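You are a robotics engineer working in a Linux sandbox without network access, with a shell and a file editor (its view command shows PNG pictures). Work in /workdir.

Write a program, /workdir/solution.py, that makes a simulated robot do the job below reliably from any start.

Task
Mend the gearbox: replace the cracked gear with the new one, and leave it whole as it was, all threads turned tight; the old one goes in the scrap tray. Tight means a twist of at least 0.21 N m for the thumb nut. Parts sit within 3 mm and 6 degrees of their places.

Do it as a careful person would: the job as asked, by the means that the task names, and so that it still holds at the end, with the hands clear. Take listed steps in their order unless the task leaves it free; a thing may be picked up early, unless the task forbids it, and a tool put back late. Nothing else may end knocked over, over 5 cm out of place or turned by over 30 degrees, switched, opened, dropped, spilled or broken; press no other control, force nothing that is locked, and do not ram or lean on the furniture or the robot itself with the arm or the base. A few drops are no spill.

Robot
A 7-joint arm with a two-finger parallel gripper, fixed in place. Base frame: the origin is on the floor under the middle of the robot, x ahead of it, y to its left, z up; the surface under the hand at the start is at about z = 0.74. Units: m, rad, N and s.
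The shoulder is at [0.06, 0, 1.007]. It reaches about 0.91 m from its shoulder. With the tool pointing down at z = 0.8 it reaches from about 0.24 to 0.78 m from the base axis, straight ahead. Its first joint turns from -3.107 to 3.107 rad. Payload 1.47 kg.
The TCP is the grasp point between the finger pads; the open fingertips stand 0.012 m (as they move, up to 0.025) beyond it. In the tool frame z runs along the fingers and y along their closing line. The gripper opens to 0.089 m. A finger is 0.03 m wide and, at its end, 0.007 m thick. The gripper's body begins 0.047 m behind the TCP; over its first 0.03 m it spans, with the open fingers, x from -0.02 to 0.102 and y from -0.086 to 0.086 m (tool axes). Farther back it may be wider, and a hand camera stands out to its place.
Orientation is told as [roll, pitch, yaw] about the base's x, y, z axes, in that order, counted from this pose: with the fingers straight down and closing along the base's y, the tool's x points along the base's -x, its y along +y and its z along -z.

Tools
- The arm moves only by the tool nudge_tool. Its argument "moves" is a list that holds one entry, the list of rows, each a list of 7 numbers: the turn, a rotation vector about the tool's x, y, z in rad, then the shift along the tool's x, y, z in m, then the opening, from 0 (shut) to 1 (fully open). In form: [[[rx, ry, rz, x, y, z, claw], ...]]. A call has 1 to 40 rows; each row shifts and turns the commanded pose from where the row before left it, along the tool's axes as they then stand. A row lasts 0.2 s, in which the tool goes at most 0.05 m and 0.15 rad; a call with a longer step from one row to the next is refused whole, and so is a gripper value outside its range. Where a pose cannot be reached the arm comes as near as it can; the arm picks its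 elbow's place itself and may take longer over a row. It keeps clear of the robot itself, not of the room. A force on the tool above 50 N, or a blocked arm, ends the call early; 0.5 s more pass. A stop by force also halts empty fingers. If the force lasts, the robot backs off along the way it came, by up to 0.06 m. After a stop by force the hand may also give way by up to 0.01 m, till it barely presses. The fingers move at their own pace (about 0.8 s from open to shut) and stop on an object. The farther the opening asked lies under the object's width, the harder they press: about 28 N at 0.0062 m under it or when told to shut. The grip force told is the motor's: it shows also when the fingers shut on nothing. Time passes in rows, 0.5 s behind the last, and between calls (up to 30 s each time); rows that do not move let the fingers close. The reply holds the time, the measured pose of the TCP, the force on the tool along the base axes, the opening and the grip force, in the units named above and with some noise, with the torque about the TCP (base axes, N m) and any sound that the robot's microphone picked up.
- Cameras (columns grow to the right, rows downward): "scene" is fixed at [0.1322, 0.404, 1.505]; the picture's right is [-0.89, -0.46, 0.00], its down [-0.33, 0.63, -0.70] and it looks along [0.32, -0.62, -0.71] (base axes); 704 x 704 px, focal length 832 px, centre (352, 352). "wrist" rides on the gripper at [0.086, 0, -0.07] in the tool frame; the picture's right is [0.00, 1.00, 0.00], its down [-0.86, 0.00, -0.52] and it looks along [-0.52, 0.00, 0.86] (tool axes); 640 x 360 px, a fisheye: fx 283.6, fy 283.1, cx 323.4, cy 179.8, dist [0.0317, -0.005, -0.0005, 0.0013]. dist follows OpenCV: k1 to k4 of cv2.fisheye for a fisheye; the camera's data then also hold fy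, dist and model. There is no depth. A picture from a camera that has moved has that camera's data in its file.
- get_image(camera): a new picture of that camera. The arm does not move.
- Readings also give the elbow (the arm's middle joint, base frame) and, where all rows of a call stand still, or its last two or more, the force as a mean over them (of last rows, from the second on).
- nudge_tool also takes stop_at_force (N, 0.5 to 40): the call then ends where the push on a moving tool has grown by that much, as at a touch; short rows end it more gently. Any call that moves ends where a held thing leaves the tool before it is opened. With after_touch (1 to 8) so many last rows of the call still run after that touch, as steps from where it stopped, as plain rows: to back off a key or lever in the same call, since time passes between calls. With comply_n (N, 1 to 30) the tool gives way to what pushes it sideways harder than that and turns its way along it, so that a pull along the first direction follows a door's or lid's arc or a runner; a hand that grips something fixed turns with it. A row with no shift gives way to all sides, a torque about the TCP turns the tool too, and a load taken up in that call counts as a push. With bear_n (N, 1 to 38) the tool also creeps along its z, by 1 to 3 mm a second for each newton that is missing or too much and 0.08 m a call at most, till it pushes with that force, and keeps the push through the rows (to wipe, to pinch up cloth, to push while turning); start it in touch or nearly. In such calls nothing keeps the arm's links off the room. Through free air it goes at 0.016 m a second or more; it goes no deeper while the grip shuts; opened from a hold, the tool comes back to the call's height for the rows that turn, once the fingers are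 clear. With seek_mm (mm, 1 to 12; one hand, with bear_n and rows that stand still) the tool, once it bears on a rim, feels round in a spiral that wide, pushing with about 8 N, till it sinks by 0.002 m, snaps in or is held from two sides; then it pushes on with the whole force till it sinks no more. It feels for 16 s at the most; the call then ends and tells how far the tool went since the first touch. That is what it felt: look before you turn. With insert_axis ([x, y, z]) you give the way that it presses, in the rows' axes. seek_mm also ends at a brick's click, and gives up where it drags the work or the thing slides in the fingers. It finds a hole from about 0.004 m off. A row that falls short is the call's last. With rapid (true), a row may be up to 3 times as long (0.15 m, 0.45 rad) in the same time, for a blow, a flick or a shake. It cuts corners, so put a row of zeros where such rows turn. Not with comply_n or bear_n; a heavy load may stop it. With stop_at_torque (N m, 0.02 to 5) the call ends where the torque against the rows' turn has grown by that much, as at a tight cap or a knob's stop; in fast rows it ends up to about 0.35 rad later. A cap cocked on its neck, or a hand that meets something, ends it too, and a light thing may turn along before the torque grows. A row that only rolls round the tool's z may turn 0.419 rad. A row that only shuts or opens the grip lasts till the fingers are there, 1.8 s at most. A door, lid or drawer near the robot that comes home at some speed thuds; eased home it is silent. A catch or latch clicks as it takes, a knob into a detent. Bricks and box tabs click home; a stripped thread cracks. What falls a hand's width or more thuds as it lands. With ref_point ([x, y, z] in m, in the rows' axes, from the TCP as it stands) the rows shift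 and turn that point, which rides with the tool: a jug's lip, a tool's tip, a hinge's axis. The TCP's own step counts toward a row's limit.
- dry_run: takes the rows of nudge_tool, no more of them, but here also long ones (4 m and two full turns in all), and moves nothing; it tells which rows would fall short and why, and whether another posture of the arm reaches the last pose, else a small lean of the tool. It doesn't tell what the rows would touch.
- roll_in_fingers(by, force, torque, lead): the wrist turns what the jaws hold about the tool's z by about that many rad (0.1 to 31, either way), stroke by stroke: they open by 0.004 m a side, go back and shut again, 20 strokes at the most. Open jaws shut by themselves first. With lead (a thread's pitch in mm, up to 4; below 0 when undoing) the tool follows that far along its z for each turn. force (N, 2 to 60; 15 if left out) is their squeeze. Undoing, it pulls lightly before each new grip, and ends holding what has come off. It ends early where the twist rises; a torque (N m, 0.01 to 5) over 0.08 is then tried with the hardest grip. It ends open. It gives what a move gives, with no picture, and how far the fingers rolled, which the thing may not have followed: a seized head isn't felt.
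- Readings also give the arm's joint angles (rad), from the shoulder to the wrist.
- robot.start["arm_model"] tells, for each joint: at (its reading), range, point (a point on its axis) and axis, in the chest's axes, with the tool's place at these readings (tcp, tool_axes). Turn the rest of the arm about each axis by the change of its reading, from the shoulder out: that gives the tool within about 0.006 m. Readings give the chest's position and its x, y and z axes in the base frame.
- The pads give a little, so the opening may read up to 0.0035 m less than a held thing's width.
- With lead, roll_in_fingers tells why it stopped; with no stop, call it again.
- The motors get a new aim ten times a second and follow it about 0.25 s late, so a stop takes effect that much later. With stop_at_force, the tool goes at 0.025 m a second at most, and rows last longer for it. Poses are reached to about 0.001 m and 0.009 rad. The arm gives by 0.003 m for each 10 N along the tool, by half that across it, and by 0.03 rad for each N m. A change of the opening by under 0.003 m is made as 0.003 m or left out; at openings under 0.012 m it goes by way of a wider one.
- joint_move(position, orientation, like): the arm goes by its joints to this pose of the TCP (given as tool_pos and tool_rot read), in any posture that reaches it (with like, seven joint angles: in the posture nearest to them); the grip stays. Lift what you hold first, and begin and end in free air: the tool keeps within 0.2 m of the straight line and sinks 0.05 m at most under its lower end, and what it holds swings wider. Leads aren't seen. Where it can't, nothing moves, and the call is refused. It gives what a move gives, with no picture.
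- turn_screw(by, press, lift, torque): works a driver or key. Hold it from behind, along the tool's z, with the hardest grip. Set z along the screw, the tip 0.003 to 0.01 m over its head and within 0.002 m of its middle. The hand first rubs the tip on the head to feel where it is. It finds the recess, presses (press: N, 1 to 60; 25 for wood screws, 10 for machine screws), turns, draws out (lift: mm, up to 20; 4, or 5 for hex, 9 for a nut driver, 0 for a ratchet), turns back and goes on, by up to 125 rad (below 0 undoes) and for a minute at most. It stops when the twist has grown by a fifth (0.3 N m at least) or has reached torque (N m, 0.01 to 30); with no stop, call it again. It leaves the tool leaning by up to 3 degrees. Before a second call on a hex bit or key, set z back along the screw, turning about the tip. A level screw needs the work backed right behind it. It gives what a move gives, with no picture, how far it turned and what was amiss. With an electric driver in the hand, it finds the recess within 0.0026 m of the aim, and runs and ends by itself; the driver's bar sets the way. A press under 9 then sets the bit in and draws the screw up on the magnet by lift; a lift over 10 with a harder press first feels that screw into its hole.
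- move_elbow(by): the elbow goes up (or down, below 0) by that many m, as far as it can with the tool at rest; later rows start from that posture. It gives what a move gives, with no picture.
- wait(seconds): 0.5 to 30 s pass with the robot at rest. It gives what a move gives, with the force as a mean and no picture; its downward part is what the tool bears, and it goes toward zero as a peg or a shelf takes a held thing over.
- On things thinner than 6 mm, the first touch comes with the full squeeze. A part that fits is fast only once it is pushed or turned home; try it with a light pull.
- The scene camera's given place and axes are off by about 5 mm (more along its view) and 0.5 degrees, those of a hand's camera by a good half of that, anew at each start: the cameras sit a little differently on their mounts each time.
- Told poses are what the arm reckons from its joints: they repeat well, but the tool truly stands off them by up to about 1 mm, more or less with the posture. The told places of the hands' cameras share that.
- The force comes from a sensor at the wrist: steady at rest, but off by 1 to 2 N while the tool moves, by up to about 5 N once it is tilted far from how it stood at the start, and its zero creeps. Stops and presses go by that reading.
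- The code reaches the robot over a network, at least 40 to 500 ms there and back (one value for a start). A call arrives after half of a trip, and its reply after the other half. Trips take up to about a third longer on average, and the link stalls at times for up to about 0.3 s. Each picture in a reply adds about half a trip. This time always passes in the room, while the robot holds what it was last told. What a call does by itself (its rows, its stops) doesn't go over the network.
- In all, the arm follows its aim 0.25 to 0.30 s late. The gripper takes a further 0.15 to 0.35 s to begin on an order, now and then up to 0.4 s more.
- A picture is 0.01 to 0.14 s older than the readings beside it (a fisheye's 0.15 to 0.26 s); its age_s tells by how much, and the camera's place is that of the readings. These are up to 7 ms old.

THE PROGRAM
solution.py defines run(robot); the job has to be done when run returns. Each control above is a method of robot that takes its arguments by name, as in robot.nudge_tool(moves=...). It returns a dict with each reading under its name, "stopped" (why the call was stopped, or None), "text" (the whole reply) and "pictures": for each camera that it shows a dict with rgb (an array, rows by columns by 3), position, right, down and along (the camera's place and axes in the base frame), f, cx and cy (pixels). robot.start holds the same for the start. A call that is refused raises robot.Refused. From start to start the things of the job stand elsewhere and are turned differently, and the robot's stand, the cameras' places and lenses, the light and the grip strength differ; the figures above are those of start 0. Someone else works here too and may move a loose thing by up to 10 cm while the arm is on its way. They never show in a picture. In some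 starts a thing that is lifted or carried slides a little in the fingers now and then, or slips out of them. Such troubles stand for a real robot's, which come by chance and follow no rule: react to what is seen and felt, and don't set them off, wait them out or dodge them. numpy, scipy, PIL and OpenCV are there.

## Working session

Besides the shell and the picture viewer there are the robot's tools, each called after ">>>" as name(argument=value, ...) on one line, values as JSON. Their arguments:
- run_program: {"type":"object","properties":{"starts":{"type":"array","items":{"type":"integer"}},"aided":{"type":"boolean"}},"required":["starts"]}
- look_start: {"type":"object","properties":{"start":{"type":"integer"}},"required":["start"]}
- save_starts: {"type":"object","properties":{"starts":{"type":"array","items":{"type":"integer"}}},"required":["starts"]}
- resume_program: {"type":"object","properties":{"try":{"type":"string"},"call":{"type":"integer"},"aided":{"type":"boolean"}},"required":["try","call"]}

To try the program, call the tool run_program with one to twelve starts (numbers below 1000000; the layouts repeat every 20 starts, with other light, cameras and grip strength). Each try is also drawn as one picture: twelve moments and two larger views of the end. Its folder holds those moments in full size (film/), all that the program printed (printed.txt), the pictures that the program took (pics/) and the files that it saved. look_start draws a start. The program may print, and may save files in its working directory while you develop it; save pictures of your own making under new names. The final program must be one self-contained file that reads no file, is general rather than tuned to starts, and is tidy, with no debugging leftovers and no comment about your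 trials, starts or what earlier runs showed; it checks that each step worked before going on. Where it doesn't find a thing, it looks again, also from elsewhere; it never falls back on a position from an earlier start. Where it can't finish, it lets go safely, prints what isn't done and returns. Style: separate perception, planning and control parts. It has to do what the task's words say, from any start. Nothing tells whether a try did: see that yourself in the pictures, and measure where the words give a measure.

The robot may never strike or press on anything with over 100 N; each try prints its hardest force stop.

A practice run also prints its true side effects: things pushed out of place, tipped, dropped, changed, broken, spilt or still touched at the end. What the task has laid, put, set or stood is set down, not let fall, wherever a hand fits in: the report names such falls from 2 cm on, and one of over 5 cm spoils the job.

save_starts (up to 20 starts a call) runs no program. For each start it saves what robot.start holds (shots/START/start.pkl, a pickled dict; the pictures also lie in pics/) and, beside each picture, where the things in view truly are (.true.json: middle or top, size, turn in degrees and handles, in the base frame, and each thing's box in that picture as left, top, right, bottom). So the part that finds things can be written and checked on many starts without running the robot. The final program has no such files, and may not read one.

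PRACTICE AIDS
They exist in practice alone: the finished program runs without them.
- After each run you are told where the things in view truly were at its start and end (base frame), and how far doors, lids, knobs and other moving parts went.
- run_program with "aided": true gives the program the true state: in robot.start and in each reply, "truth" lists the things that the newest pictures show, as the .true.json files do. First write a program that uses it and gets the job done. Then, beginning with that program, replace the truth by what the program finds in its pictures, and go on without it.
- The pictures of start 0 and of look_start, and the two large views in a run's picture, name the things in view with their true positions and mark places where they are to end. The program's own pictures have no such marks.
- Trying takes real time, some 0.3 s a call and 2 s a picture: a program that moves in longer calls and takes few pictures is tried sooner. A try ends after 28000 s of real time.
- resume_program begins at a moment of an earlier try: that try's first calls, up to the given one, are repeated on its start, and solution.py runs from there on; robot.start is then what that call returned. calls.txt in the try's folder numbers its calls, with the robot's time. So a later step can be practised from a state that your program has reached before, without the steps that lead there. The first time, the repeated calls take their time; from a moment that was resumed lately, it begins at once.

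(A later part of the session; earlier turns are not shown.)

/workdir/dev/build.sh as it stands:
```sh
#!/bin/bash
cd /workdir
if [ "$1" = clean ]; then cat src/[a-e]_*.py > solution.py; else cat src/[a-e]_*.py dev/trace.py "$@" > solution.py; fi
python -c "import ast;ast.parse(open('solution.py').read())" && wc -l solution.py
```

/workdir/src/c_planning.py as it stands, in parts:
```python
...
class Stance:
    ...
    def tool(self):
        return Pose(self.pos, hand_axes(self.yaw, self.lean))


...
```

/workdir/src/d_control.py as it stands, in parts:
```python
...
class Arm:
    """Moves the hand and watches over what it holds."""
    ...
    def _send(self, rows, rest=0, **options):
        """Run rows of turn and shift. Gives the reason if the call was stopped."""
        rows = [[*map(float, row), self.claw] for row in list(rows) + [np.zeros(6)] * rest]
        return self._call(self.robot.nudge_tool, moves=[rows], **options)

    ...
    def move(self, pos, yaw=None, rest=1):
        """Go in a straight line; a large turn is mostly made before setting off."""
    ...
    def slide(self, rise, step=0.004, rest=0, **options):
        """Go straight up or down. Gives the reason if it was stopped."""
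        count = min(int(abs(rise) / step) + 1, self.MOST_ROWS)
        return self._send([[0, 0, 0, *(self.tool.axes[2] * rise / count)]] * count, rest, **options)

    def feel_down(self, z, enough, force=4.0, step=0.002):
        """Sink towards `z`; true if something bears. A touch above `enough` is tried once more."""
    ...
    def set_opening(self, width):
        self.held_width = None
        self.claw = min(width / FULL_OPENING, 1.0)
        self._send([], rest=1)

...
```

>>> run_program(starts=[0,2,7,10], aided=true)

```text
start 0: the program ran to its end; ended at 817 s after 406 calls; force stops 0; side effects: none; picture: runs/015_start0/film.png
truly, at the start (base frame, m): new gear middle [0.445, -0.3, 0.762], turned -83.0 degrees; blue gear middle [0.478, -0.16, 0.784], turned -90.0 degrees; green gear middle [0.478, -0.202, 0.789], turned -90.0 degrees; acrylic cover middle [0.478, -0.16, 0.806], turned -90.0 degrees; thumb nut middle [0.478, -0.068, 0.818], turned -90.0 degrees; thumb nut middle [0.478, -0.252, 0.818], turned -90.0 degrees; cracked gear middle [0.478, -0.118, 0.779], turned -90.0 degrees; scrap tray top [0.528, 0.1, 0.744], turned -90.0 degrees; gearbox leaflet middle [0.726, -0.135, 0.873], turned -88.0 degrees; scrap tray middle [0.528, 0.1, 0.755], turned -90.0 degrees
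truly, at the end (base frame, m): new gear middle [0.478, -0.118, 0.779], turned -68.0 degrees; blue gear middle [0.478, -0.16, 0.784], turned -85.0 degrees; green gear middle [0.478, -0.202, 0.789], turned -76.0 degrees; acrylic cover middle [0.478, -0.16, 0.806], turned -90.0 degrees; thumb nut middle [0.478, -0.068, 0.818], turned -65.0 degrees; thumb nut middle [0.478, -0.252, 0.818], turned -56.0 degrees; cracked gear middle [0.529, 0.098, 0.766], turned -61.0 degrees; scrap tray top [0.528, 0.1, 0.744], turned -90.0 degrees; scrap tray middle [0.528, 0.1, 0.755], turned -90.0 degrees; gearbox leaflet middle [0.726, -0.135, 0.873], turned -88.0 degrees
The gearbox is mended.
clock 815.8 calls 406 pics 49

start 2: the program ran to its end; ended at 653 s after 418 calls; force stops 0; side effects: none; picture: runs/015_start2/film.png
truly, at the start (base frame, m): new gear middle [0.604, -0.066, 0.762], turned -50.0 degrees; blue gear middle [0.478, -0.16, 0.784], turned -90.0 degrees; green gear middle [0.478, -0.202, 0.789], turned -90.0 degrees; acrylic cover middle [0.478, -0.16, 0.806], turned -90.0 degrees; thumb nut middle [0.478, -0.068, 0.818], turned -90.0 degrees; thumb nut middle [0.478, -0.252, 0.818], turned -90.0 degrees; cracked gear middle [0.478, -0.118, 0.779], turned -90.0 degrees; scrap tray top [0.528, 0.1, 0.744], turned -90.0 degrees
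truly, at the end (base frame, m): new gear middle [0.478, -0.118, 0.779], turned -107.0 degrees; blue gear middle [0.478, -0.16, 0.784], turned -62.0 degrees; green gear middle [0.478, -0.202, 0.789], turned 172.0 degrees; acrylic cover middle [0.41, -0.186, 0.744], turned -92.0 degrees; thumb nut middle [0.409, 0.04, 0.749], turned -47.0 degrees; thumb nut middle [0.577, -0.261, 0.749], turned -142.0 degrees; cracked gear middle [0.529, 0.1, 0.766], turned -59.0 degrees; scrap tray top [0.528, 0.1, 0.744], turned -90.0 degrees; scrap tray middle [0.528, 0.1, 0.755], turned -90.0 degrees; gearbox leaflet middle [0.799, -0.063, 0.873], turned -97.0 degrees
Trouble at 'put the cracked gear in the tray': it slipped out of the fingers
Trouble at 'fit the cover': the cover has slid in the fingers
Trouble at 'fit the cover': the hand met something on its way down
Trouble at 'fit the cover': the hand met something on its way down
Trouble at 'fit the cover': the hand met something on its way down
Trouble at 'fit the cover': the hand met something on its way down
Trouble at 'fit the cover': the hand met something on its way down
Not done: fit the cover; screw on the nut at the green gear; screw on the nut at the new gear; see that the cracked gear is still in the tray
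clock 652.8 calls 418 pics 63

start 7: the program ran to its end; ended at 792 s after 418 calls; force stops 0; side effects: none; picture: runs/015_start7/film.png
truly, at the start (base frame, m): new gear middle [0.514, -0.431, 0.762], turned -42.0 degrees; blue gear middle [0.478, -0.21, 0.784], turned -90.0 degrees; green gear middle [0.478, -0.252, 0.789], turned -90.0 degrees; acrylic cover middle [0.478, -0.21, 0.806], turned -90.0 degrees; thumb nut middle [0.478, -0.118, 0.818], turned -90.0 degrees; thumb nut middle [0.478, -0.302, 0.818], turned -90.0 degrees; cracked gear middle [0.478, -0.168, 0.779], turned -90.0 degrees; scrap tray top [0.528, 0.05, 0.744], turned -90.0 degrees; scrap tray middle [0.528, 0.05, 0.755], turned -90.0 degrees; gearbox leaflet middle [0.753, -0.142, 0.873], turned -88.0 degrees
truly, at the end (base frame, m): new gear middle [0.478, -0.168, 0.779], turned -25.0 degrees; blue gear middle [0.478, -0.21, 0.784], turned -75.0 degrees; green gear middle [0.478, -0.252, 0.789], turned -131.0 degrees; acrylic cover middle [0.479, -0.211, 0.806], turned -90.0 degrees; thumb nut middle [0.478, -0.118, 0.818], turned -100.0 degrees; thumb nut middle [0.478, -0.302, 0.818], turned 21.0 degrees; cracked gear middle [0.528, 0.047, 0.766], turned -60.0 degrees; scrap tray top [0.528, 0.05, 0.744], turned -90.0 degrees; scrap tray middle [0.528, 0.05, 0.755], turned -90.0 degrees; gearbox leaflet middle [0.753, -0.142, 0.873], turned -88.0 degrees
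The gearbox is mended.
clock 791.0 calls 418 pics 49

start 10: the program ran to its end; ended at 1039 s after 511 calls; force stops 0; side effects: none; picture: runs/015_start10/film.png
truly, at the start (base frame, m): new gear middle [0.515, -0.297, 0.762], turned -71.0 degrees; blue gear middle [0.478, -0.01, 0.784], turned -90.0 degrees; green gear middle [0.478, -0.052, 0.789], turned -90.0 degrees; acrylic cover middle [0.478, -0.01, 0.806], turned -90.0 degrees; thumb nut middle [0.478, 0.082, 0.818], turned -90.0 degrees; thumb nut middle [0.478, -0.102, 0.818], turned -90.0 degrees; cracked gear middle [0.478, 0.032, 0.779], turned -90.0 degrees; scrap tray top [0.511, 0.174, 0.744], turned 147.0 degrees; scrap tray middle [0.511, 0.174, 0.755], turned 147.0 degrees; gearbox leaflet middle [0.728, 0.028, 0.873], turned -85.0 degrees
truly, at the end (base frame, m): new gear middle [0.478, 0.031, 0.779], turned -26.0 degrees; blue gear middle [0.478, -0.01, 0.784], turned -105.0 degrees; green gear middle [0.478, -0.052, 0.789], turned -63.0 degrees; acrylic cover middle [0.478, -0.01, 0.806], turned -90.0 degrees; thumb nut middle [0.478, 0.082, 0.818], turned -62.0 degrees; thumb nut middle [0.478, -0.102, 0.818], turned -64.0 degrees; cracked gear middle [0.511, 0.172, 0.766], turned -75.0 degrees; scrap tray top [0.511, 0.174, 0.744], turned 147.0 degrees; scrap tray middle [0.511, 0.174, 0.755], turned 147.0 degrees; gearbox leaflet middle [0.728, 0.028, 0.873], turned -85.0 degrees
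Trouble at 'fit the green gear': the green gear has slid in the fingers
Trouble at 'fit the cover': the cover has slid in the fingers
Trouble at 'fit the cover': it slipped out of the fingers
The gearbox is mended.
clock 1037.2 calls 511 pics 68
```

```bash
cd /workdir; awk '/> fit_cover/{f=1} f' runs/015_start2/trace.txt | cut -c1-250 | head -130
```

```text
  > fit_cover(cover)
    > lay_aside(cover)
    > pick_up(cover, 1.1242)
      #278 1r  t471 p[476.8, -201.7, 861.6] r[0.002, 0.003, 1.566] F[0.63, -0.41, -0.04] Tz-0.01 w0.0525 q-0.2 0.1 -0.2 2.2 0.0 0.8 1.1  
      #279 7r  t473 p[356.2, -160.1, 861.5] r[0.002, 0.003, 1.576] F[0.7, -0.6, 0.0] Tz-0.01 w0.0525 q-0.3 -0.3 -0.2 2.7 -0.1 0.8 1.1  
      > sight(cover)
        #280 PIC 33 wrist
        . fit_pose(P([356.2, -159.8, 739.0] 1.573 t0.0), [[0.005, 0.0, 0.0], [0.0, 0.005, 0.0]], [[0.0, 0.0, 0.06]]) -> [P([356.0, -159.7, 739.0] 1.574 t0.0), [0.9140, 0.9342, 0.8671, 0.8155, 0.9310, 0.9247]]
      < sight True
      > come_over(cover)
        #281 17r {'stop_at_force': 6.0} t478 p[356.7, -160.5, 779.6] r[-0.005, -0.002, 1.574] F[0.5, -0.6, 0.3] Tz0.0 w0.0525 q-0.2 -0.0 -0.3 2.7 -0.0 0.4 1.1  
        #282 2r  t479 p[356.6, -160.6, 779.8] r[-0.007, -0.002, 1.574] F[0.4, -0.6, 0.3] Tz0.01 w0.0525 q-0.2 -0.0 -0.3 2.7 -0.0 0.4 1.1  
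        #283 2r  t480 p[356.1, -159.5, 779.9] r[-0.007, -0.002, 1.574] F[0.6, -0.5, 0.3] Tz0.02 w0.0525 q-0.2 -0.0 -0.2 2.7 -0.0 0.4 1.1  
      > sight(cover)
        #284 PIC 34 wrist
        . fit_pose(P([356.0, -159.7, 739.0] 1.574 t0.0), [[0.005, 0.0, 0.0], [0.0, 0.005, 0.0]], [[0.0, 0.0, 0.06]]) -> [P([355.8, -159.5, 739.0] 1.574 t0.0), [0.8684, 0.7412, 0.8509, 0.9398, 0.8640, 0.7318]]
      < sight True
      > close_on(cover)
        #285 4r {'stop_at_force': 6.0} t481 p[355.9, -159.6, 764.4] r[-0.007, -0.002, 1.574] F[0.5, -0.6, 0.2] Tz0.01 w0.0525 q-0.2 0.0 -0.2 2.7 0.0 0.4 1.1  
        #286 1r  t483 p[355.7, -159.6, 764.3] r[-0.007, 0.0, 1.574] F[0.32, -0.6, 0.4] Tz0.06 w0.0380 q-0.2 0.0 -0.2 2.7 0.0 0.4 1.1  
      > carry(cover)
        #287 5r  t484 p[356.1, -159.7, 862.9] r[0.003, -0.003, 1.576] F[0.3, -0.8, -1.1] Tz-0.01 w0.0380 q-0.3 -0.3 -0.2 2.7 -0.1 0.8 1.1  
    > offer(cover, 1.5704)
      #288 6r  t486 p[477.2, -159.4, 861.2] r[0.003, 0.004, 1.574] F[0.3, -0.6, -0.5] Tz0.0 w0.0380 q-0.2 0.1 -0.2 2.3 0.0 0.8 1.2  
      > check_hold()
        #289 PIC 35 wrist TRUE acrylic cover [ 0.5 -0.9 20.2] tilt 1
        . fit_pose(P([477.1, -159.4, 835.9] 1.574 t0.3), [[0.0, -0.006, 0.0]]) -> [P([477.1, -160.9, 835.9] 1.574 t0.3), [0.8633, 0.6586, 0.7518]]
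        . shift_in_hand(cover, P([-0.1, 0.0, 25.3] 3.142 t180.0)) -> 0.0016
        !! Slipped('the cover has slid in the fingers')
      !! Slipped('the cover has slid in the fingers')
    !! Slipped('the cover has slid in the fingers')
  > recover()
    > carry(cover, 0.8370)
      #290 1r {'stop_at_force': 10} t487 p[476.9, -159.6, 863.3] r[0.003, 0.004, 1.574] F[0.4, -0.7, -0.5] Tz0.0 w0.0380 q-0.2 0.1 -0.2 2.3 0.0 0.8 1.2  
    > park()
      > take_up_first(generator)
        #291 6r  t489 p[356.4, -160.0, 861.3] r[0.002, -0.004, 1.566] F[0.5, -0.7, -0.4] Tz-0.01 w0.0380 q-0.3 -0.3 -0.2 2.7 -0.1 0.8 1.1  
      < take_up_first S([356.8, -160.1, 764.3] y1.57 l0.00 w0.038)
      > set_down(0.7643)
        #292 17r {'stop_at_force': 5.0} t493 p[357.1, -159.7, 776.7] r[0.0, -0.004, 1.567] F[0.2, -0.6, -0.5] Tz0.0 w0.0380 q-0.2 -0.0 -0.2 2.7 -0.0 0.4 1.1  
        #293 11r {'stop_at_force': 3.0} t495 p[357.2, -159.9, 769.2] r[0.0, -0.002, 1.567] F[0.8, -0.6, 0.1] Tz0.03 w0.0380 q-0.2 0.0 -0.2 2.7 0.0 0.4 1.1 stopped in row 6: the force on the tool changed by as much as was asked; the commanded pose now
        #294 7r {'stop_at_force': 3.0} t496 p[357.4, -160.3, 769.0] r[0.0, -0.002, 1.566] F[0.6, -0.5, 0.3] Tz0.0 w0.0380 q-0.2 0.0 -0.2 2.7 0.0 0.4 1.1 stopped in row 3: the force on the tool changed by as much as was asked; the commanded pose now l
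      < set_down 0.0047
      > let_go()
        #295 1r  t498 p[357.0, -159.4, 769.0] r[0.002, -0.002, 1.566] F[0.5, -0.6, 0.24] Tz0.01 w0.0525 q-0.2 0.0 -0.2 2.7 0.0 0.4 1.1  
        #296 3r  t499 p[356.9, -159.6, 793.9] r[0.0, -0.002, 1.566] F[0.4, -0.6, 0.1] Tz0.0 w0.0527 q-0.3 -0.1 -0.2 2.7 -0.0 0.5 1.1  
        #297 4r  t500 p[356.7, -160.1, 861.0] r[-0.003, 0.002, 1.567] F[0.6, -0.7, 0.0] Tz0.0 w0.0527 q-0.3 -0.3 -0.2 2.7 -0.1 0.8 1.2  
    > let_go()
      #298 1r  t502 p[356.4, -160.0, 861.1] r[-0.003, 0.0, 1.565] F[0.58, -0.63, 0.14] Tz0.0 w0.0676 q-0.3 -0.3 -0.2 2.7 -0.1 0.8 1.2  
      #299 3r  t503 p[356.7, -159.8, 885.9] r[-0.003, 0.002, 1.565] F[0.4, -0.6, 0.1] Tz0.01 w0.0676 q-0.3 -0.3 -0.2 2.6 -0.1 0.8 1.2  
  > retrieve(cover)
    > locate(cover)
      > close_views([0.3574, -0.1601, 0.739])
        #300 1r  t504 p[356.7, -159.8, 886.0] r[-0.003, 0.002, 1.565] F[0.42, -0.72, 0.16] Tz0.0 w0.0884 q-0.3 -0.3 -0.2 2.6 -0.1 0.8 1.2  
        #301 2r  t505 p[356.9, -159.6, 886.3] r[-0.003, 0.0, 0.861] F[0.6, -0.3, 0.4] Tz0.01 w0.0888 q-0.4 -0.3 -0.1 2.6 -0.0 0.8 1.8  
        #302 4r  t507 p[357.0, -160.5, 901.4] r[0.005, -0.003, 0.653] F[0.5, -0.4, 0.2] Tz0.0 w0.0888 q-0.4 -0.4 -0.1 2.6 -0.0 0.9 2.0  
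        #303 PIC 36 wrist
        #304 5r  t509 p[357.6, -160.2, 901.4] r[-0.005, -0.002, 2.433] F[0.8, -0.8, 0.3] Tz0.02 w0.0884 q-0.2 -0.4 -0.3 2.6 -0.1 0.9 0.3  
        #305 4r  t510 p[356.6, -160.6, 901.6] r[0.007, -0.002, 2.648] F[0.7, -0.6, 0.2] Tz0.0 w0.0884 q-0.1 -0.4 -0.4 2.6 -0.2 0.9 0.1  
        #306 PIC 37 wrist
        #307 5r  t512 p[356.6, -160.4, 901.8] r[0.0, -0.007, -1.847] F[0.7, -0.6, 0.4] Tz0.0 w0.0884 q0.2 -0.5 -0.7 2.6 -0.4 1.0 -1.5  
        #308 4r  t513 p[357.7, -159.8, 901.6] r[0.0, -0.002, -1.644] F[0.4, -0.6, 0.3] Tz0.01 w0.0884 q0.3 -0.5 -0.7 2.6 -0.4 1.0 -1.7  
        #309 PIC 38 wrist
      < close_views [View, View, View]
      > spot_fallen([View, View, View], cover, [0.3574, -0.1601, 0.739], 0.1300)
        > spot(View, cover, [0.3574, -0.1601, 0.739], 0.1300)
          . fit_pose(P([358.4, -159.1, 739.0] 1.571 t0.0), [[0.008, 0.0, 0.0], [0.0, 0.008, 0.0]], [[0.0, 0.0, 0.06]]) -> [P([356.3, -159.4, 739.0] 1.562 t0.0), [0.8998, 0.8883, 0.9154, 0.8935, 0.8912, 0.9030]]
          . fit_pose(P([193.4, -111.1, 739.0] 2.443 t0.0), [[0.008, 0.0, 0.0], [0.0, 0.008, 0.0]], [[0.0, 0.0, 0.06]]) -> [P([202.9, -117.4, 739.0] 2.453 t0.0), [0.2022, 0.4590, 0.2693, 0.3670, 0.3301, 0.4721]]
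          . fit_pose(P([496.4, -189.1, 739.0] 2.007 t0.0), [[0.008, 0.0, 0.0], [0.0, 0.008, 0.0]], [[0.0, 0.0, 0.06]]) -> [P([504.1, -189.8, 739.0] 2.073 t0.0), [0.0985, 0.4024, 0.5640, -0.0099, -0.2119, 0.5822]]
        < spot P([356.3, -159.4, 739.0] 1.562 t0.0)
      < spot_fallen P([356.3, -159.4, 739.0] 1.562 t0.0)
  > fit_cover(cover)
    > lay_aside(cover)
    > pick_up(cover, -1.9902)
      #310 1r  t516 p[357.7, -159.9, 901.6] r[-0.002, -0.002, -1.644] F[0.46, -0.5, 0.35] Tz0.01 w0.0527 q0.3 -0.5 -0.7 2.6 -0.4 1.0 -1.7  
      #311 4r  t517 p[356.6, -159.1, 861.3] r[0.0, 0.005, -1.576] F[0.4, -0.5, 0.5] Tz0.0 w0.0525 q0.3 -0.4 -0.8 2.6 -0.4 0.8 -1.8  
      > sight(cover)
        #312 PIC 39 wrist
        . fit_pose(P([356.3, -159.4, 739.0] 1.562 t0.0), [[0.005, 0.0, 0.0], [0.0, 0.005, 0.0]], [[0.0, 0.0, 0.06]]) -> [P([356.3, -160.1, 739.0] 1.565 t0.0), [0.9019, 0.9179, 0.8965, 0.8870, 0.9322, 0.9042]]
      < sight True
      > come_over(cover)
        #313 17r {'stop_at_force': 6.0} t521 p[356.4, -159.0, 779.9] r[0.0, 0.007, -1.576] F[0.4, -0.5, 0.4] Tz0.0 w0.0525 q0.5 -0.1 -1.0 2.7 -0.1 0.5 -2.0  
        #314 2r  t522 p[356.5, -159.9, 779.6] r[0.0, 0.007, -1.576] F[0.3, -0.4, 0.5] Tz0.0 w0.0525 q0.5 -0.1 -1.0 2.7 -0.1 0.5 -2.0  
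      > sight(cover)
        #315 PIC 40 wrist
        . fit_pose(P([356.3, -160.1, 739.0] 1.565 t0.0), [[0.005, 0.0, 0.0], [0.0, 0.005, 0.0]], [[0.0, 0.0, 0.06]]) -> [P([352.3, -164.6, 739.0] 1.494 t0.0), [-0.0026, 0.5606, -0.0142, 0.4547, 0.0356, -0.0684]]
        > spot(View, cover, [0.3563, -0.1601, 0.739], 0.1600)
          . fit_pose(P([552.3, -213.1, 739.0] 2.531 t0.0), [[0.008, 0.0, 0.0], [0.0, 0.008, 0.0]], [[0.0, 0.0, 0.06]]) -> [P([553.2, -215.3, 739.0] 2.577 t0.0), [0.2499, 0.2859, 0.1860, -0.4902, 0.6335, 0.5537]]
          . fit_pose(P([408.3, -186.1, 739.0] 1.484 t0.0), [[0.008, 0.0, 0.0], [0.0, 0.008, 0.0]], [[0.0, 0.0, 0.06]]) -> [P([407.9, -185.2, 739.0] 1.520 t0.0), [0.7411, 0.6666, 0.0000, 0.0000, 0.7835, 0.6656]]
          . fit_pose(P([480.3, -168.1, 739.0] 2.880 t0.0), [[0.008, 0.0, 0.0], [0.0, 0.008, 0.0]], [[0.0, 0.0, 0.06]]) -> [P([472.5, -175.9, 739.0] 2.813 t0.0), [0.0790, 0.3882, 0.6390, 0.4278, 0.2583, 0.6001]]
        < spot P([407.9, -185.2, 739.0] 1.520 t0.0)
      < sight False
      #316 4r  t525 p[356.5, -160.0, 862.1] r[0.002, -0.002, -1.578] F[0.5, -0.6, 0.2] Tz0.0 w0.0525 q0.3 -0.4 -0.8 2.6 -0.4 0.8 -1.7  
      #317 4r  t526 p[407.9, -184.7, 861.8] r[-0.002, 0.0, -1.616] F[0.3, -0.6, 0.3] Tz0.0 w0.0525 q0.5 -0.2 -1.0 2.5 -0.2 0.8 -1.9  
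      > sight(cover)
        #318 PIC 41 wrist
        . fit_pose(P([407.9, -185.2, 739.0] 1.520 t0.0), [[0.005, 0.0, 0.0], [0.0, 0.005, 0.0]], [[0.0, 0.0, 0.06]]) -> [P([408.2, -185.4, 739.0] 1.530 t0.0), [0.8786, 0.9253, 0.8760, 0.8899, 0.9477, 0.8840]]
      < sight True
      > come_over(cover)
        #319 17r {'stop_at_force': 6.0} t530 p[407.6, -184.7, 779.4] r[-0.002, 0.002, -1.625] F[0.4, -0.6, 0.4] Tz0.01 w0.0525 q0.4 0.2 -0.9 2.5 0.3 0.5 -2.2  
        #320 2r  t532 p[408.5, -184.3, 779.1] r[-0.002, 0.002, -1.612] F[0.4, -0.8, 0.4] Tz0.01 w0.0525 q0.4 0.2 -0.9 2.5 0.3 0.5 -2.2  
        #321 2r  t532 p[407.9, -185.6, 779.3] r[-0.002, 0.002, -1.612] F[0.3, -0.6, 0.4] Tz0.0 w0.0525 q0.4 0.2 -0.9 2.5 0.3 0.5 -2.2  
      > sight(cover)
        #322 PIC 42 wrist
        . fit_pose(P([408.2, -185.4, 739.0] 1.530 t0.0), [[0.005, 0.0, 0.0], [0.0, 0.005, 0.0]], [[0.0, 0.0, 0.06]]) -> [P([408.3, -185.3, 739.0] 1.527 t0.0), [0.7694, 0.7114, 0.8398, 0.8788, 0.8888, 0.8472]]
      < sight True
      > close_on(cover)
        #323 4r {'stop_at_force': 6.0} t534 p[408.7, -185.2, 768.8] r[0.0, 0.002, -1.612] F[-1.2, -0.7, 1.9] Tz0.01 w0.0527 q0.4 0.2 -0.8 2.5 0.4 0.5 -2.3 stopped in row 4: the force on the tool changed by as much as was asked; the commanded pose now
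        #324 2r {'stop_at_force': 6.0} t536 p[408.3, -185.4, 768.8] r[0.005, 0.002, -1.611] F[-1.5, -0.7, 1.3] Tz-0.01 w0.0527 q0.4 0.2 -0.8 2.5 0.4 0.5 -2.3 stopped in row 2: the force on the tool changed by as much as was asked; the commanded pose 
        !! Trouble('the hand met something on its way down')
      !! Trouble('the hand met something on its way down')
    !! Trouble('the hand met something on its way down')
  > recover()
    > let_go()
      #325 1r  t537 p[402.2, -184.9, 766.3] r[-0.002, 0.004, -1.614] F[-6.72, -0.23, 0.82] Tz0.0 w0.0659 q0.4 0.2 -0.8 2.5 0.4 0.5 -2.3  
      #326 3r  t538 p[402.0, -184.1, 789.8] r[-0.005, 0.005, -1.611] F[-8.3, 1.6, -1.6] Tz0.03 w0.0659 q0.4 0.1 -0.9 2.5 0.2 0.5 -2.2  
      #327 4r  t540 p[407.4, -185.4, 865.1] r[0.007, 0.0, -1.611] F[0.6, -0.5, 0.3] Tz0.0 w0.0676 q0.4 -0.2 -0.9 2.5 -0.2 0.8 -1.9  
  > retrieve(cover)
    > locate(cover)
      > close_views([0.4083, -0.1853, 0.739])
        #328 1r  t541 p[407.4, -185.2, 865.3] r[0.009, -0.007, -1.611] F[0.47, -0.63, 0.25] Tz0.0 w0.0888 q0.4 -0.2 -0.9 2.5 -0.2 0.8 -1.9  
        #329 4r  t542 p[408.7, -185.7, 901.2] r[-0.004, 0.0, -1.632] F[0.6, -0.6, 0.2] Tz0.0 w0.0888 q0.4 -0.2 -0.9 2.4 -0.2 0.9 -1.8  
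        #330 PIC 43 wrist
        #331 5r  t544 p[408.5, -185.6, 901.4] r[0.0, -0.002, 2.869] F[0.4, -0.5, 0.4] Tz0.0 w0.0888 q0.2 -0.2 -0.7 2.4 -0.2 0.9 -0.1  
        #332 4r  t546 p[408.3, -184.3, 901.6] r[0.001, -0.002, 2.656] F[0.5, -0.4, 0.3] Tz0.01 w0.0888 q0.2 -0.2 -0.6 2.4 -0.2 0.9 0.1  
        #333 PIC 44 wrist
        #334 5r  t548 p[408.7, -184.5, 901.3] r[0.007, -0.004, 0.86] F[0.5, -0.5, 0.3] Tz0.01 w0.0888 q-0.1 -0.2 -0.4 2.4 -0.1 0.9 1.9  
        #335 4r  t549 p[408.1, -185.6, 901.3] r[-0.002, 0.0, 0.658] F[0.6, -0.6, 0.1] Tz0.01 w0.0888 q-0.1 -0.2 -0.4 2.4 -0.1 0.9 2.1  
        #336 PIC 45 wrist
      < close_views [View, View, View]
```

```bash
cd /workdir; sed -n '325,330p' runs/015_start2/calls.txt | cut -c1-150; cat > dev/e11.py <<'EOF'

def run(robot):
    arm=Arm(robot)
    def cov():
        r=robot.get_image(camera='scene'); tr=r['truth']; tr=tr['things'] if isinstance(tr,dict) else tr
        t=[t for t in tr if t['name']=='acrylic cover'][0]; print('cover',t['centre'],t.get('turn'),t.get('tilt')); return t
    def show(t): r=arm.reading; print(t,'t%.1f'%r['clock'],np.round(r['tool_pos'],4),r['ft_force'],r['ft_torque'],r['grip_width'],(r['stopped'] or '')[:80])
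    t=cov(); print(t); c=np.array(t['centre'])
    arm.set_opening(0.05)
    arm.move([c[0],c[1],0.87],0.0); show('over')
    arm.feel_down(0.765,0.775,4.0,0.004); show('touch')
    for f in (5,10):
        d=arm.tool.axes.T@np.array([-0.003,0,0])
        arm._send([[0,0,0,*d]]*7,bear_n=f); show('drag %d'%f); cov()
    arm.slide(0.05,0.01); cov()
EOF
dev/build.sh dev/e11.py
```

```text
325 536.9 s nudge_tool
326 538.2 s nudge_tool
327 539.6 s nudge_tool
328 540.9 s nudge_tool
329 542.3 s nudge_tool
330 542.4 s get_image
1862 solution.py
```

>>> resume_program(try="015_start2", call=327, aided=true)

```text
start 2: the program ran to its end; ended at 558 s after 11 calls; force stops 0; side effects: none; picture: runs/016_start2/film.png
truly, at the start (base frame, m): new gear middle [0.604, -0.066, 0.762], turned -50.0 degrees; blue gear middle [0.478, -0.16, 0.784], turned -90.0 degrees; green gear middle [0.478, -0.202, 0.789], turned -90.0 degrees; acrylic cover middle [0.478, -0.16, 0.806], turned -90.0 degrees; thumb nut middle [0.478, -0.068, 0.818], turned -90.0 degrees; thumb nut middle [0.478, -0.252, 0.818], turned -90.0 degrees; cracked gear middle [0.478, -0.118, 0.779], turned -90.0 degrees; scrap tray top [0.528, 0.1, 0.744], turned -90.0 degrees
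truly, at the end (base frame, m): new gear middle [0.478, -0.118, 0.779], turned -51.0 degrees; blue gear middle [0.478, -0.16, 0.784], turned -92.0 degrees; green gear middle [0.478, -0.202, 0.789], turned -121.0 degrees; acrylic cover middle [0.372, -0.187, 0.744], turned -93.0 degrees; thumb nut middle [0.409, 0.04, 0.749], turned -47.0 degrees; thumb nut middle [0.577, -0.261, 0.749], turned -142.0 degrees; cracked gear middle [0.529, 0.1, 0.766], turned -59.0 degrees; scrap tray top [0.528, 0.1, 0.744], turned -90.0 degrees; scrap tray middle [0.528, 0.1, 0.755], turned -90.0 degrees; gearbox leaflet middle [0.799, -0.063, 0.873], turned -97.0 degrees
cover [0.41, -0.186, 0.744] None 0
{'name': 'acrylic cover', 'centre': [0.41, -0.186, 0.744], 'size': [0.212, 0.038, 0.008], 'yaw': -92.0, 'tilt': 0, 'foot_top_z': [0.74, 0.748]}
over t545.3 [ 0.41   -0.1864  0.8705] [0.5, -0.5, 0.3] [0.09, 0.09, 0.0] 0.0496 
touch t551.4 [ 0.4106 -0.1864  0.7701] [0.6, -0.4, 0.9] [0.1, 0.1, 0.03] 0.0496 stopped in row 27: the force on the tool changed by as much as was asked; the co
drag 5 t553.5 [ 0.3903 -0.1863  0.7701] [0.6, -0.8, 5.4] [0.09, 0.21, -0.02] 0.05 
cover [0.39, -0.186, 0.744] None 0
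drag 10 t555.6 [ 0.3724 -0.1878  0.77  ] [3.5, -0.9, 9.9] [0.09, 0.2, 0.0] 0.0504 
cover [0.373, -0.188, 0.744] None 0
cover [0.372, -0.187, 0.744] None 0
```

```bash
cd /workdir; for s in 0 2 7 10; do echo == $s; grep -A2 "PIC.*TRUE" runs/015_start$s/trace.txt | grep -E "TRUE|shift_in_hand" | sed 's/^ *//' | cut -c1-150 | paste - - | cut -c1-220 | head -14; grep -m1 "fit_pose.* 7[34][0-9]\.[0-9]\] " runs/015_start$s/trace.txt | cut -c1-80;  grep "< set_down" runs/015_start$s/trace.txt | awk '{printf "%s ", $3}'; echo; grep "rise_over_seat" runs/015_start$s/trace.txt | sed 's/.*rise_over_seat(\([a-z]*\).*-> /\1 /' | tr '\n' ';'; echo; done
```

```text
== 0
#193 PIC 15 wrist TRUE cracked gear [-1.1 -0.6 30.2] tilt 0	#215 PIC 20 wrist TRUE new gear [-0.9  0.3 30. ] tilt 0
. shift_in_hand(gear, P([-0.9, -0.0, 52.2] 0.000 t180.0)) -> 0.0007	#239 PIC 24 wrist TRUE blue gear [ 0.3 -0.1 30. ] tilt 0
. shift_in_hand(gear, P([-0.1, 0.0, 46.9] 0.000 t180.0)) -> 0.0002	#247 PIC 25 wrist TRUE blue gear [ 0.  -0.6 29.2] tilt 1
#252 PIC 26 wrist TRUE blue gear [-0.2 -0.2 30. ] tilt 1	#269 PIC 30 wrist TRUE green gear [-0.2 -0.8 24.9] tilt 0
. shift_in_hand(gear, P([-0.5, -0.0, 36.9] 0.000 t180.0)) -> 0.0004	#286 PIC 34 wrist TRUE acrylic cover [-0.8  0.  22.2] tilt 0
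. shift_in_hand(cover, P([-0.5, 0.0, 25.7] 0.000 t180.0)) -> None	#317 PIC 41 wrist TRUE thumb nut [ 0.3 -0.9 19.6] tilt 0
. shift_in_hand(nut, P([-0.4, 0.0, 28.6] 0.000 t180.0)) -> 0.0008	#366 PIC 45 wrist TRUE thumb nut [-0.3 -1.  20.4] tilt 0
. shift_in_hand(nut, P([-0.1, 0.0, 28.4] 3.142 t180.0)) -> 0.0000	
    . fit_pose(P([445.9, -297.4, 739.9] 0.000 t0.0), [[0.008, 0.0, 0.0], [0.0, 0
0.0001 -0.0003 -0.0002 -0.0000 0.0002 -0.0002 
gear 0.0013;gear 0.0096;gear 0.0095;gear 0.0013;gear 0.0007;cover 0.0039;cover 0.0021;nut 0.0005;nut 0.0000;
== 2
#212 PIC 18 wrist TRUE cracked gear [ 0.2 -1.  30.2] tilt 0	#233 PIC 23 wrist TRUE new gear [ 0.5 -0.3 29.4] tilt 0
. shift_in_hand(gear, P([-0.0, -0.0, 52.2] 0.000 t180.0)) -> 0.0001	#251 PIC 27 wrist TRUE blue gear [ 0.1 -1.  28.9] tilt 0
. shift_in_hand(gear, P([0.2, 0.0, 46.6] 3.142 t180.0)) -> -0.0001	#269 PIC 31 wrist TRUE green gear [ 0.7 -1.1 24.1] tilt 1
. shift_in_hand(gear, P([-0.2, 0.0, 36.6] 3.142 t180.0)) -> -0.0002	#289 PIC 35 wrist TRUE acrylic cover [ 0.5 -0.9 20.2] tilt 1
. shift_in_hand(cover, P([-0.1, 0.0, 25.3] 3.142 t180.0)) -> 0.0016	
    . fit_pose(P([596.8, -69.9, 739.0] 0.000 t0.0), [[0.008, 0.0, 0.0], [0.0, 0.
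-0.0002 0.0002 0.0004 0.0000 0.0003 0.0004 0.0047 
gear 0.0009;gear 0.0005;gear -0.0007;gear 0.0015;
== 7
#198 PIC 15 wrist TRUE cracked gear [-0.4 -0.1 30.1] tilt 0	#218 PIC 20 wrist TRUE new gear [-0.2 -0.2 30.8] tilt 0
. shift_in_hand(gear, P([0.2, 0.0, 52.8] 0.000 t180.0)) -> 0.0001	#237 PIC 24 wrist TRUE blue gear [ 0.1  0.5 28.6] tilt 0
. shift_in_hand(gear, P([0.0, -0.0, 46.1] 0.000 t180.0)) -> 0.0004	#253 PIC 28 wrist TRUE green gear [ 0.3  0.2 24. ] tilt 1
. shift_in_hand(gear, P([-0.0, 0.0, 36.6] 0.000 t180.0)) -> 0.0008	#261 PIC 29 wrist TRUE green gear [ 0.6  0.  24.8] tilt 1
#266 PIC 30 wrist TRUE green gear [ 0.6  0.2 24.5] tilt 2	#283 PIC 34 wrist TRUE acrylic cover [ 0.1  0.2 21.9] tilt 0
. shift_in_hand(cover, P([-0.0, -0.0, 26.0] 0.000 t180.0)) -> 0.0014	#317 PIC 41 wrist TRUE thumb nut [-1.1 -0.2 19.8] tilt 0
. shift_in_hand(nut, P([-1.2, -0.0, 28.3] 0.000 t180.0)) -> 0.0004	#373 PIC 45 wrist TRUE thumb nut [-0.   0.4 20.5] tilt 1
. shift_in_hand(nut, P([0.3, -0.0, 28.8] 3.142 t180.0)) -> -0.0001	
    . fit_pose(P([511.8, -428.1, 739.9] 0.000 t0.0), [[0.008, 0.0, 0.0], [0.0, 0
-0.0000 -0.0000 0.0002 -0.0002 0.0001 -0.0002 
gear 0.0004;gear 0.0009;gear 0.0091;gear 0.0089;gear 0.0001;cover 0.0035;cover 0.0020;nut 0.0007;nut 0.0001;
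== 10
#192 PIC 15 wrist TRUE cracked gear [-0.8  0.1 30. ] tilt 0	#194 PIC 16 wrist TRUE cracked gear [-0.4  0.7 29.5] tilt 0
#216 PIC 21 wrist TRUE new gear [ 0.1 -0.  30.1] tilt 0	. shift_in_hand(gear, P([0.3, 0.0, 53.2] 0.000 t180.0)) -> 0.0009
#245 PIC 27 wrist TRUE blue gear [-0.6  0.1 28.7] tilt 0	. shift_in_hand(gear, P([-0.6, 0.0, 47.1] 0.000 t180.0)) -> 0.0003
#261 PIC 31 wrist TRUE green gear [-1.1 -0.1 32.2] tilt 1	. shift_in_hand(gear, P([-0.5, 0.0, 36.8] 0.000 t180.0)) -> 0.0078
#291 PIC 37 wrist TRUE green gear [ 0.4 -0.9 24.5] tilt 0	. shift_in_hand(gear, P([-0.1, 0.0, 36.7] 3.142 t180.0)) -> 0.0001
#296 PIC 38 wrist TRUE green gear [ 0.  -0.1 23.7] tilt 1	#313 PIC 42 wrist TRUE acrylic cover [-0.2 -0.2 21.1] tilt 0
. shift_in_hand(cover, P([-0.9, -0.0, 26.0] 3.142 t180.0)) -> 0.0020	#377 PIC 53 wrist TRUE acrylic cover [-0.2 -0.1 20.5] tilt 0
. shift_in_hand(cover, P([-0.1, -0.0, 25.2] 3.142 t180.0)) -> 0.0013	#412 PIC 60 wrist TRUE thumb nut [-0.2  0.1 18.9] tilt 0
. shift_in_hand(nut, P([0.1, 0.0, 28.3] 3.142 t180.0)) -> -0.0002	#471 PIC 64 wrist TRUE thumb nut [-0.5  0.6 18.7] tilt 0
. shift_in_hand(nut, P([-0.4, -0.0, 27.9] 3.142 t180.0)) -> 0.0002	
    . fit_pose(P([513.4, -288.1, 739.2] 0.000 t0.0), [[0.008, 0.0, 0.0], [0.0, 0
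-0.0002 0.0001 0.0001 -0.0000 0.0004 -0.0001 0.0085 -0.0003 
gear 0.0016;gear 0.0012;gear 0.0091;gear 0.0009;cover 0.0093;cover 0.0012;nut 0.0002;nut 0.0001;
```

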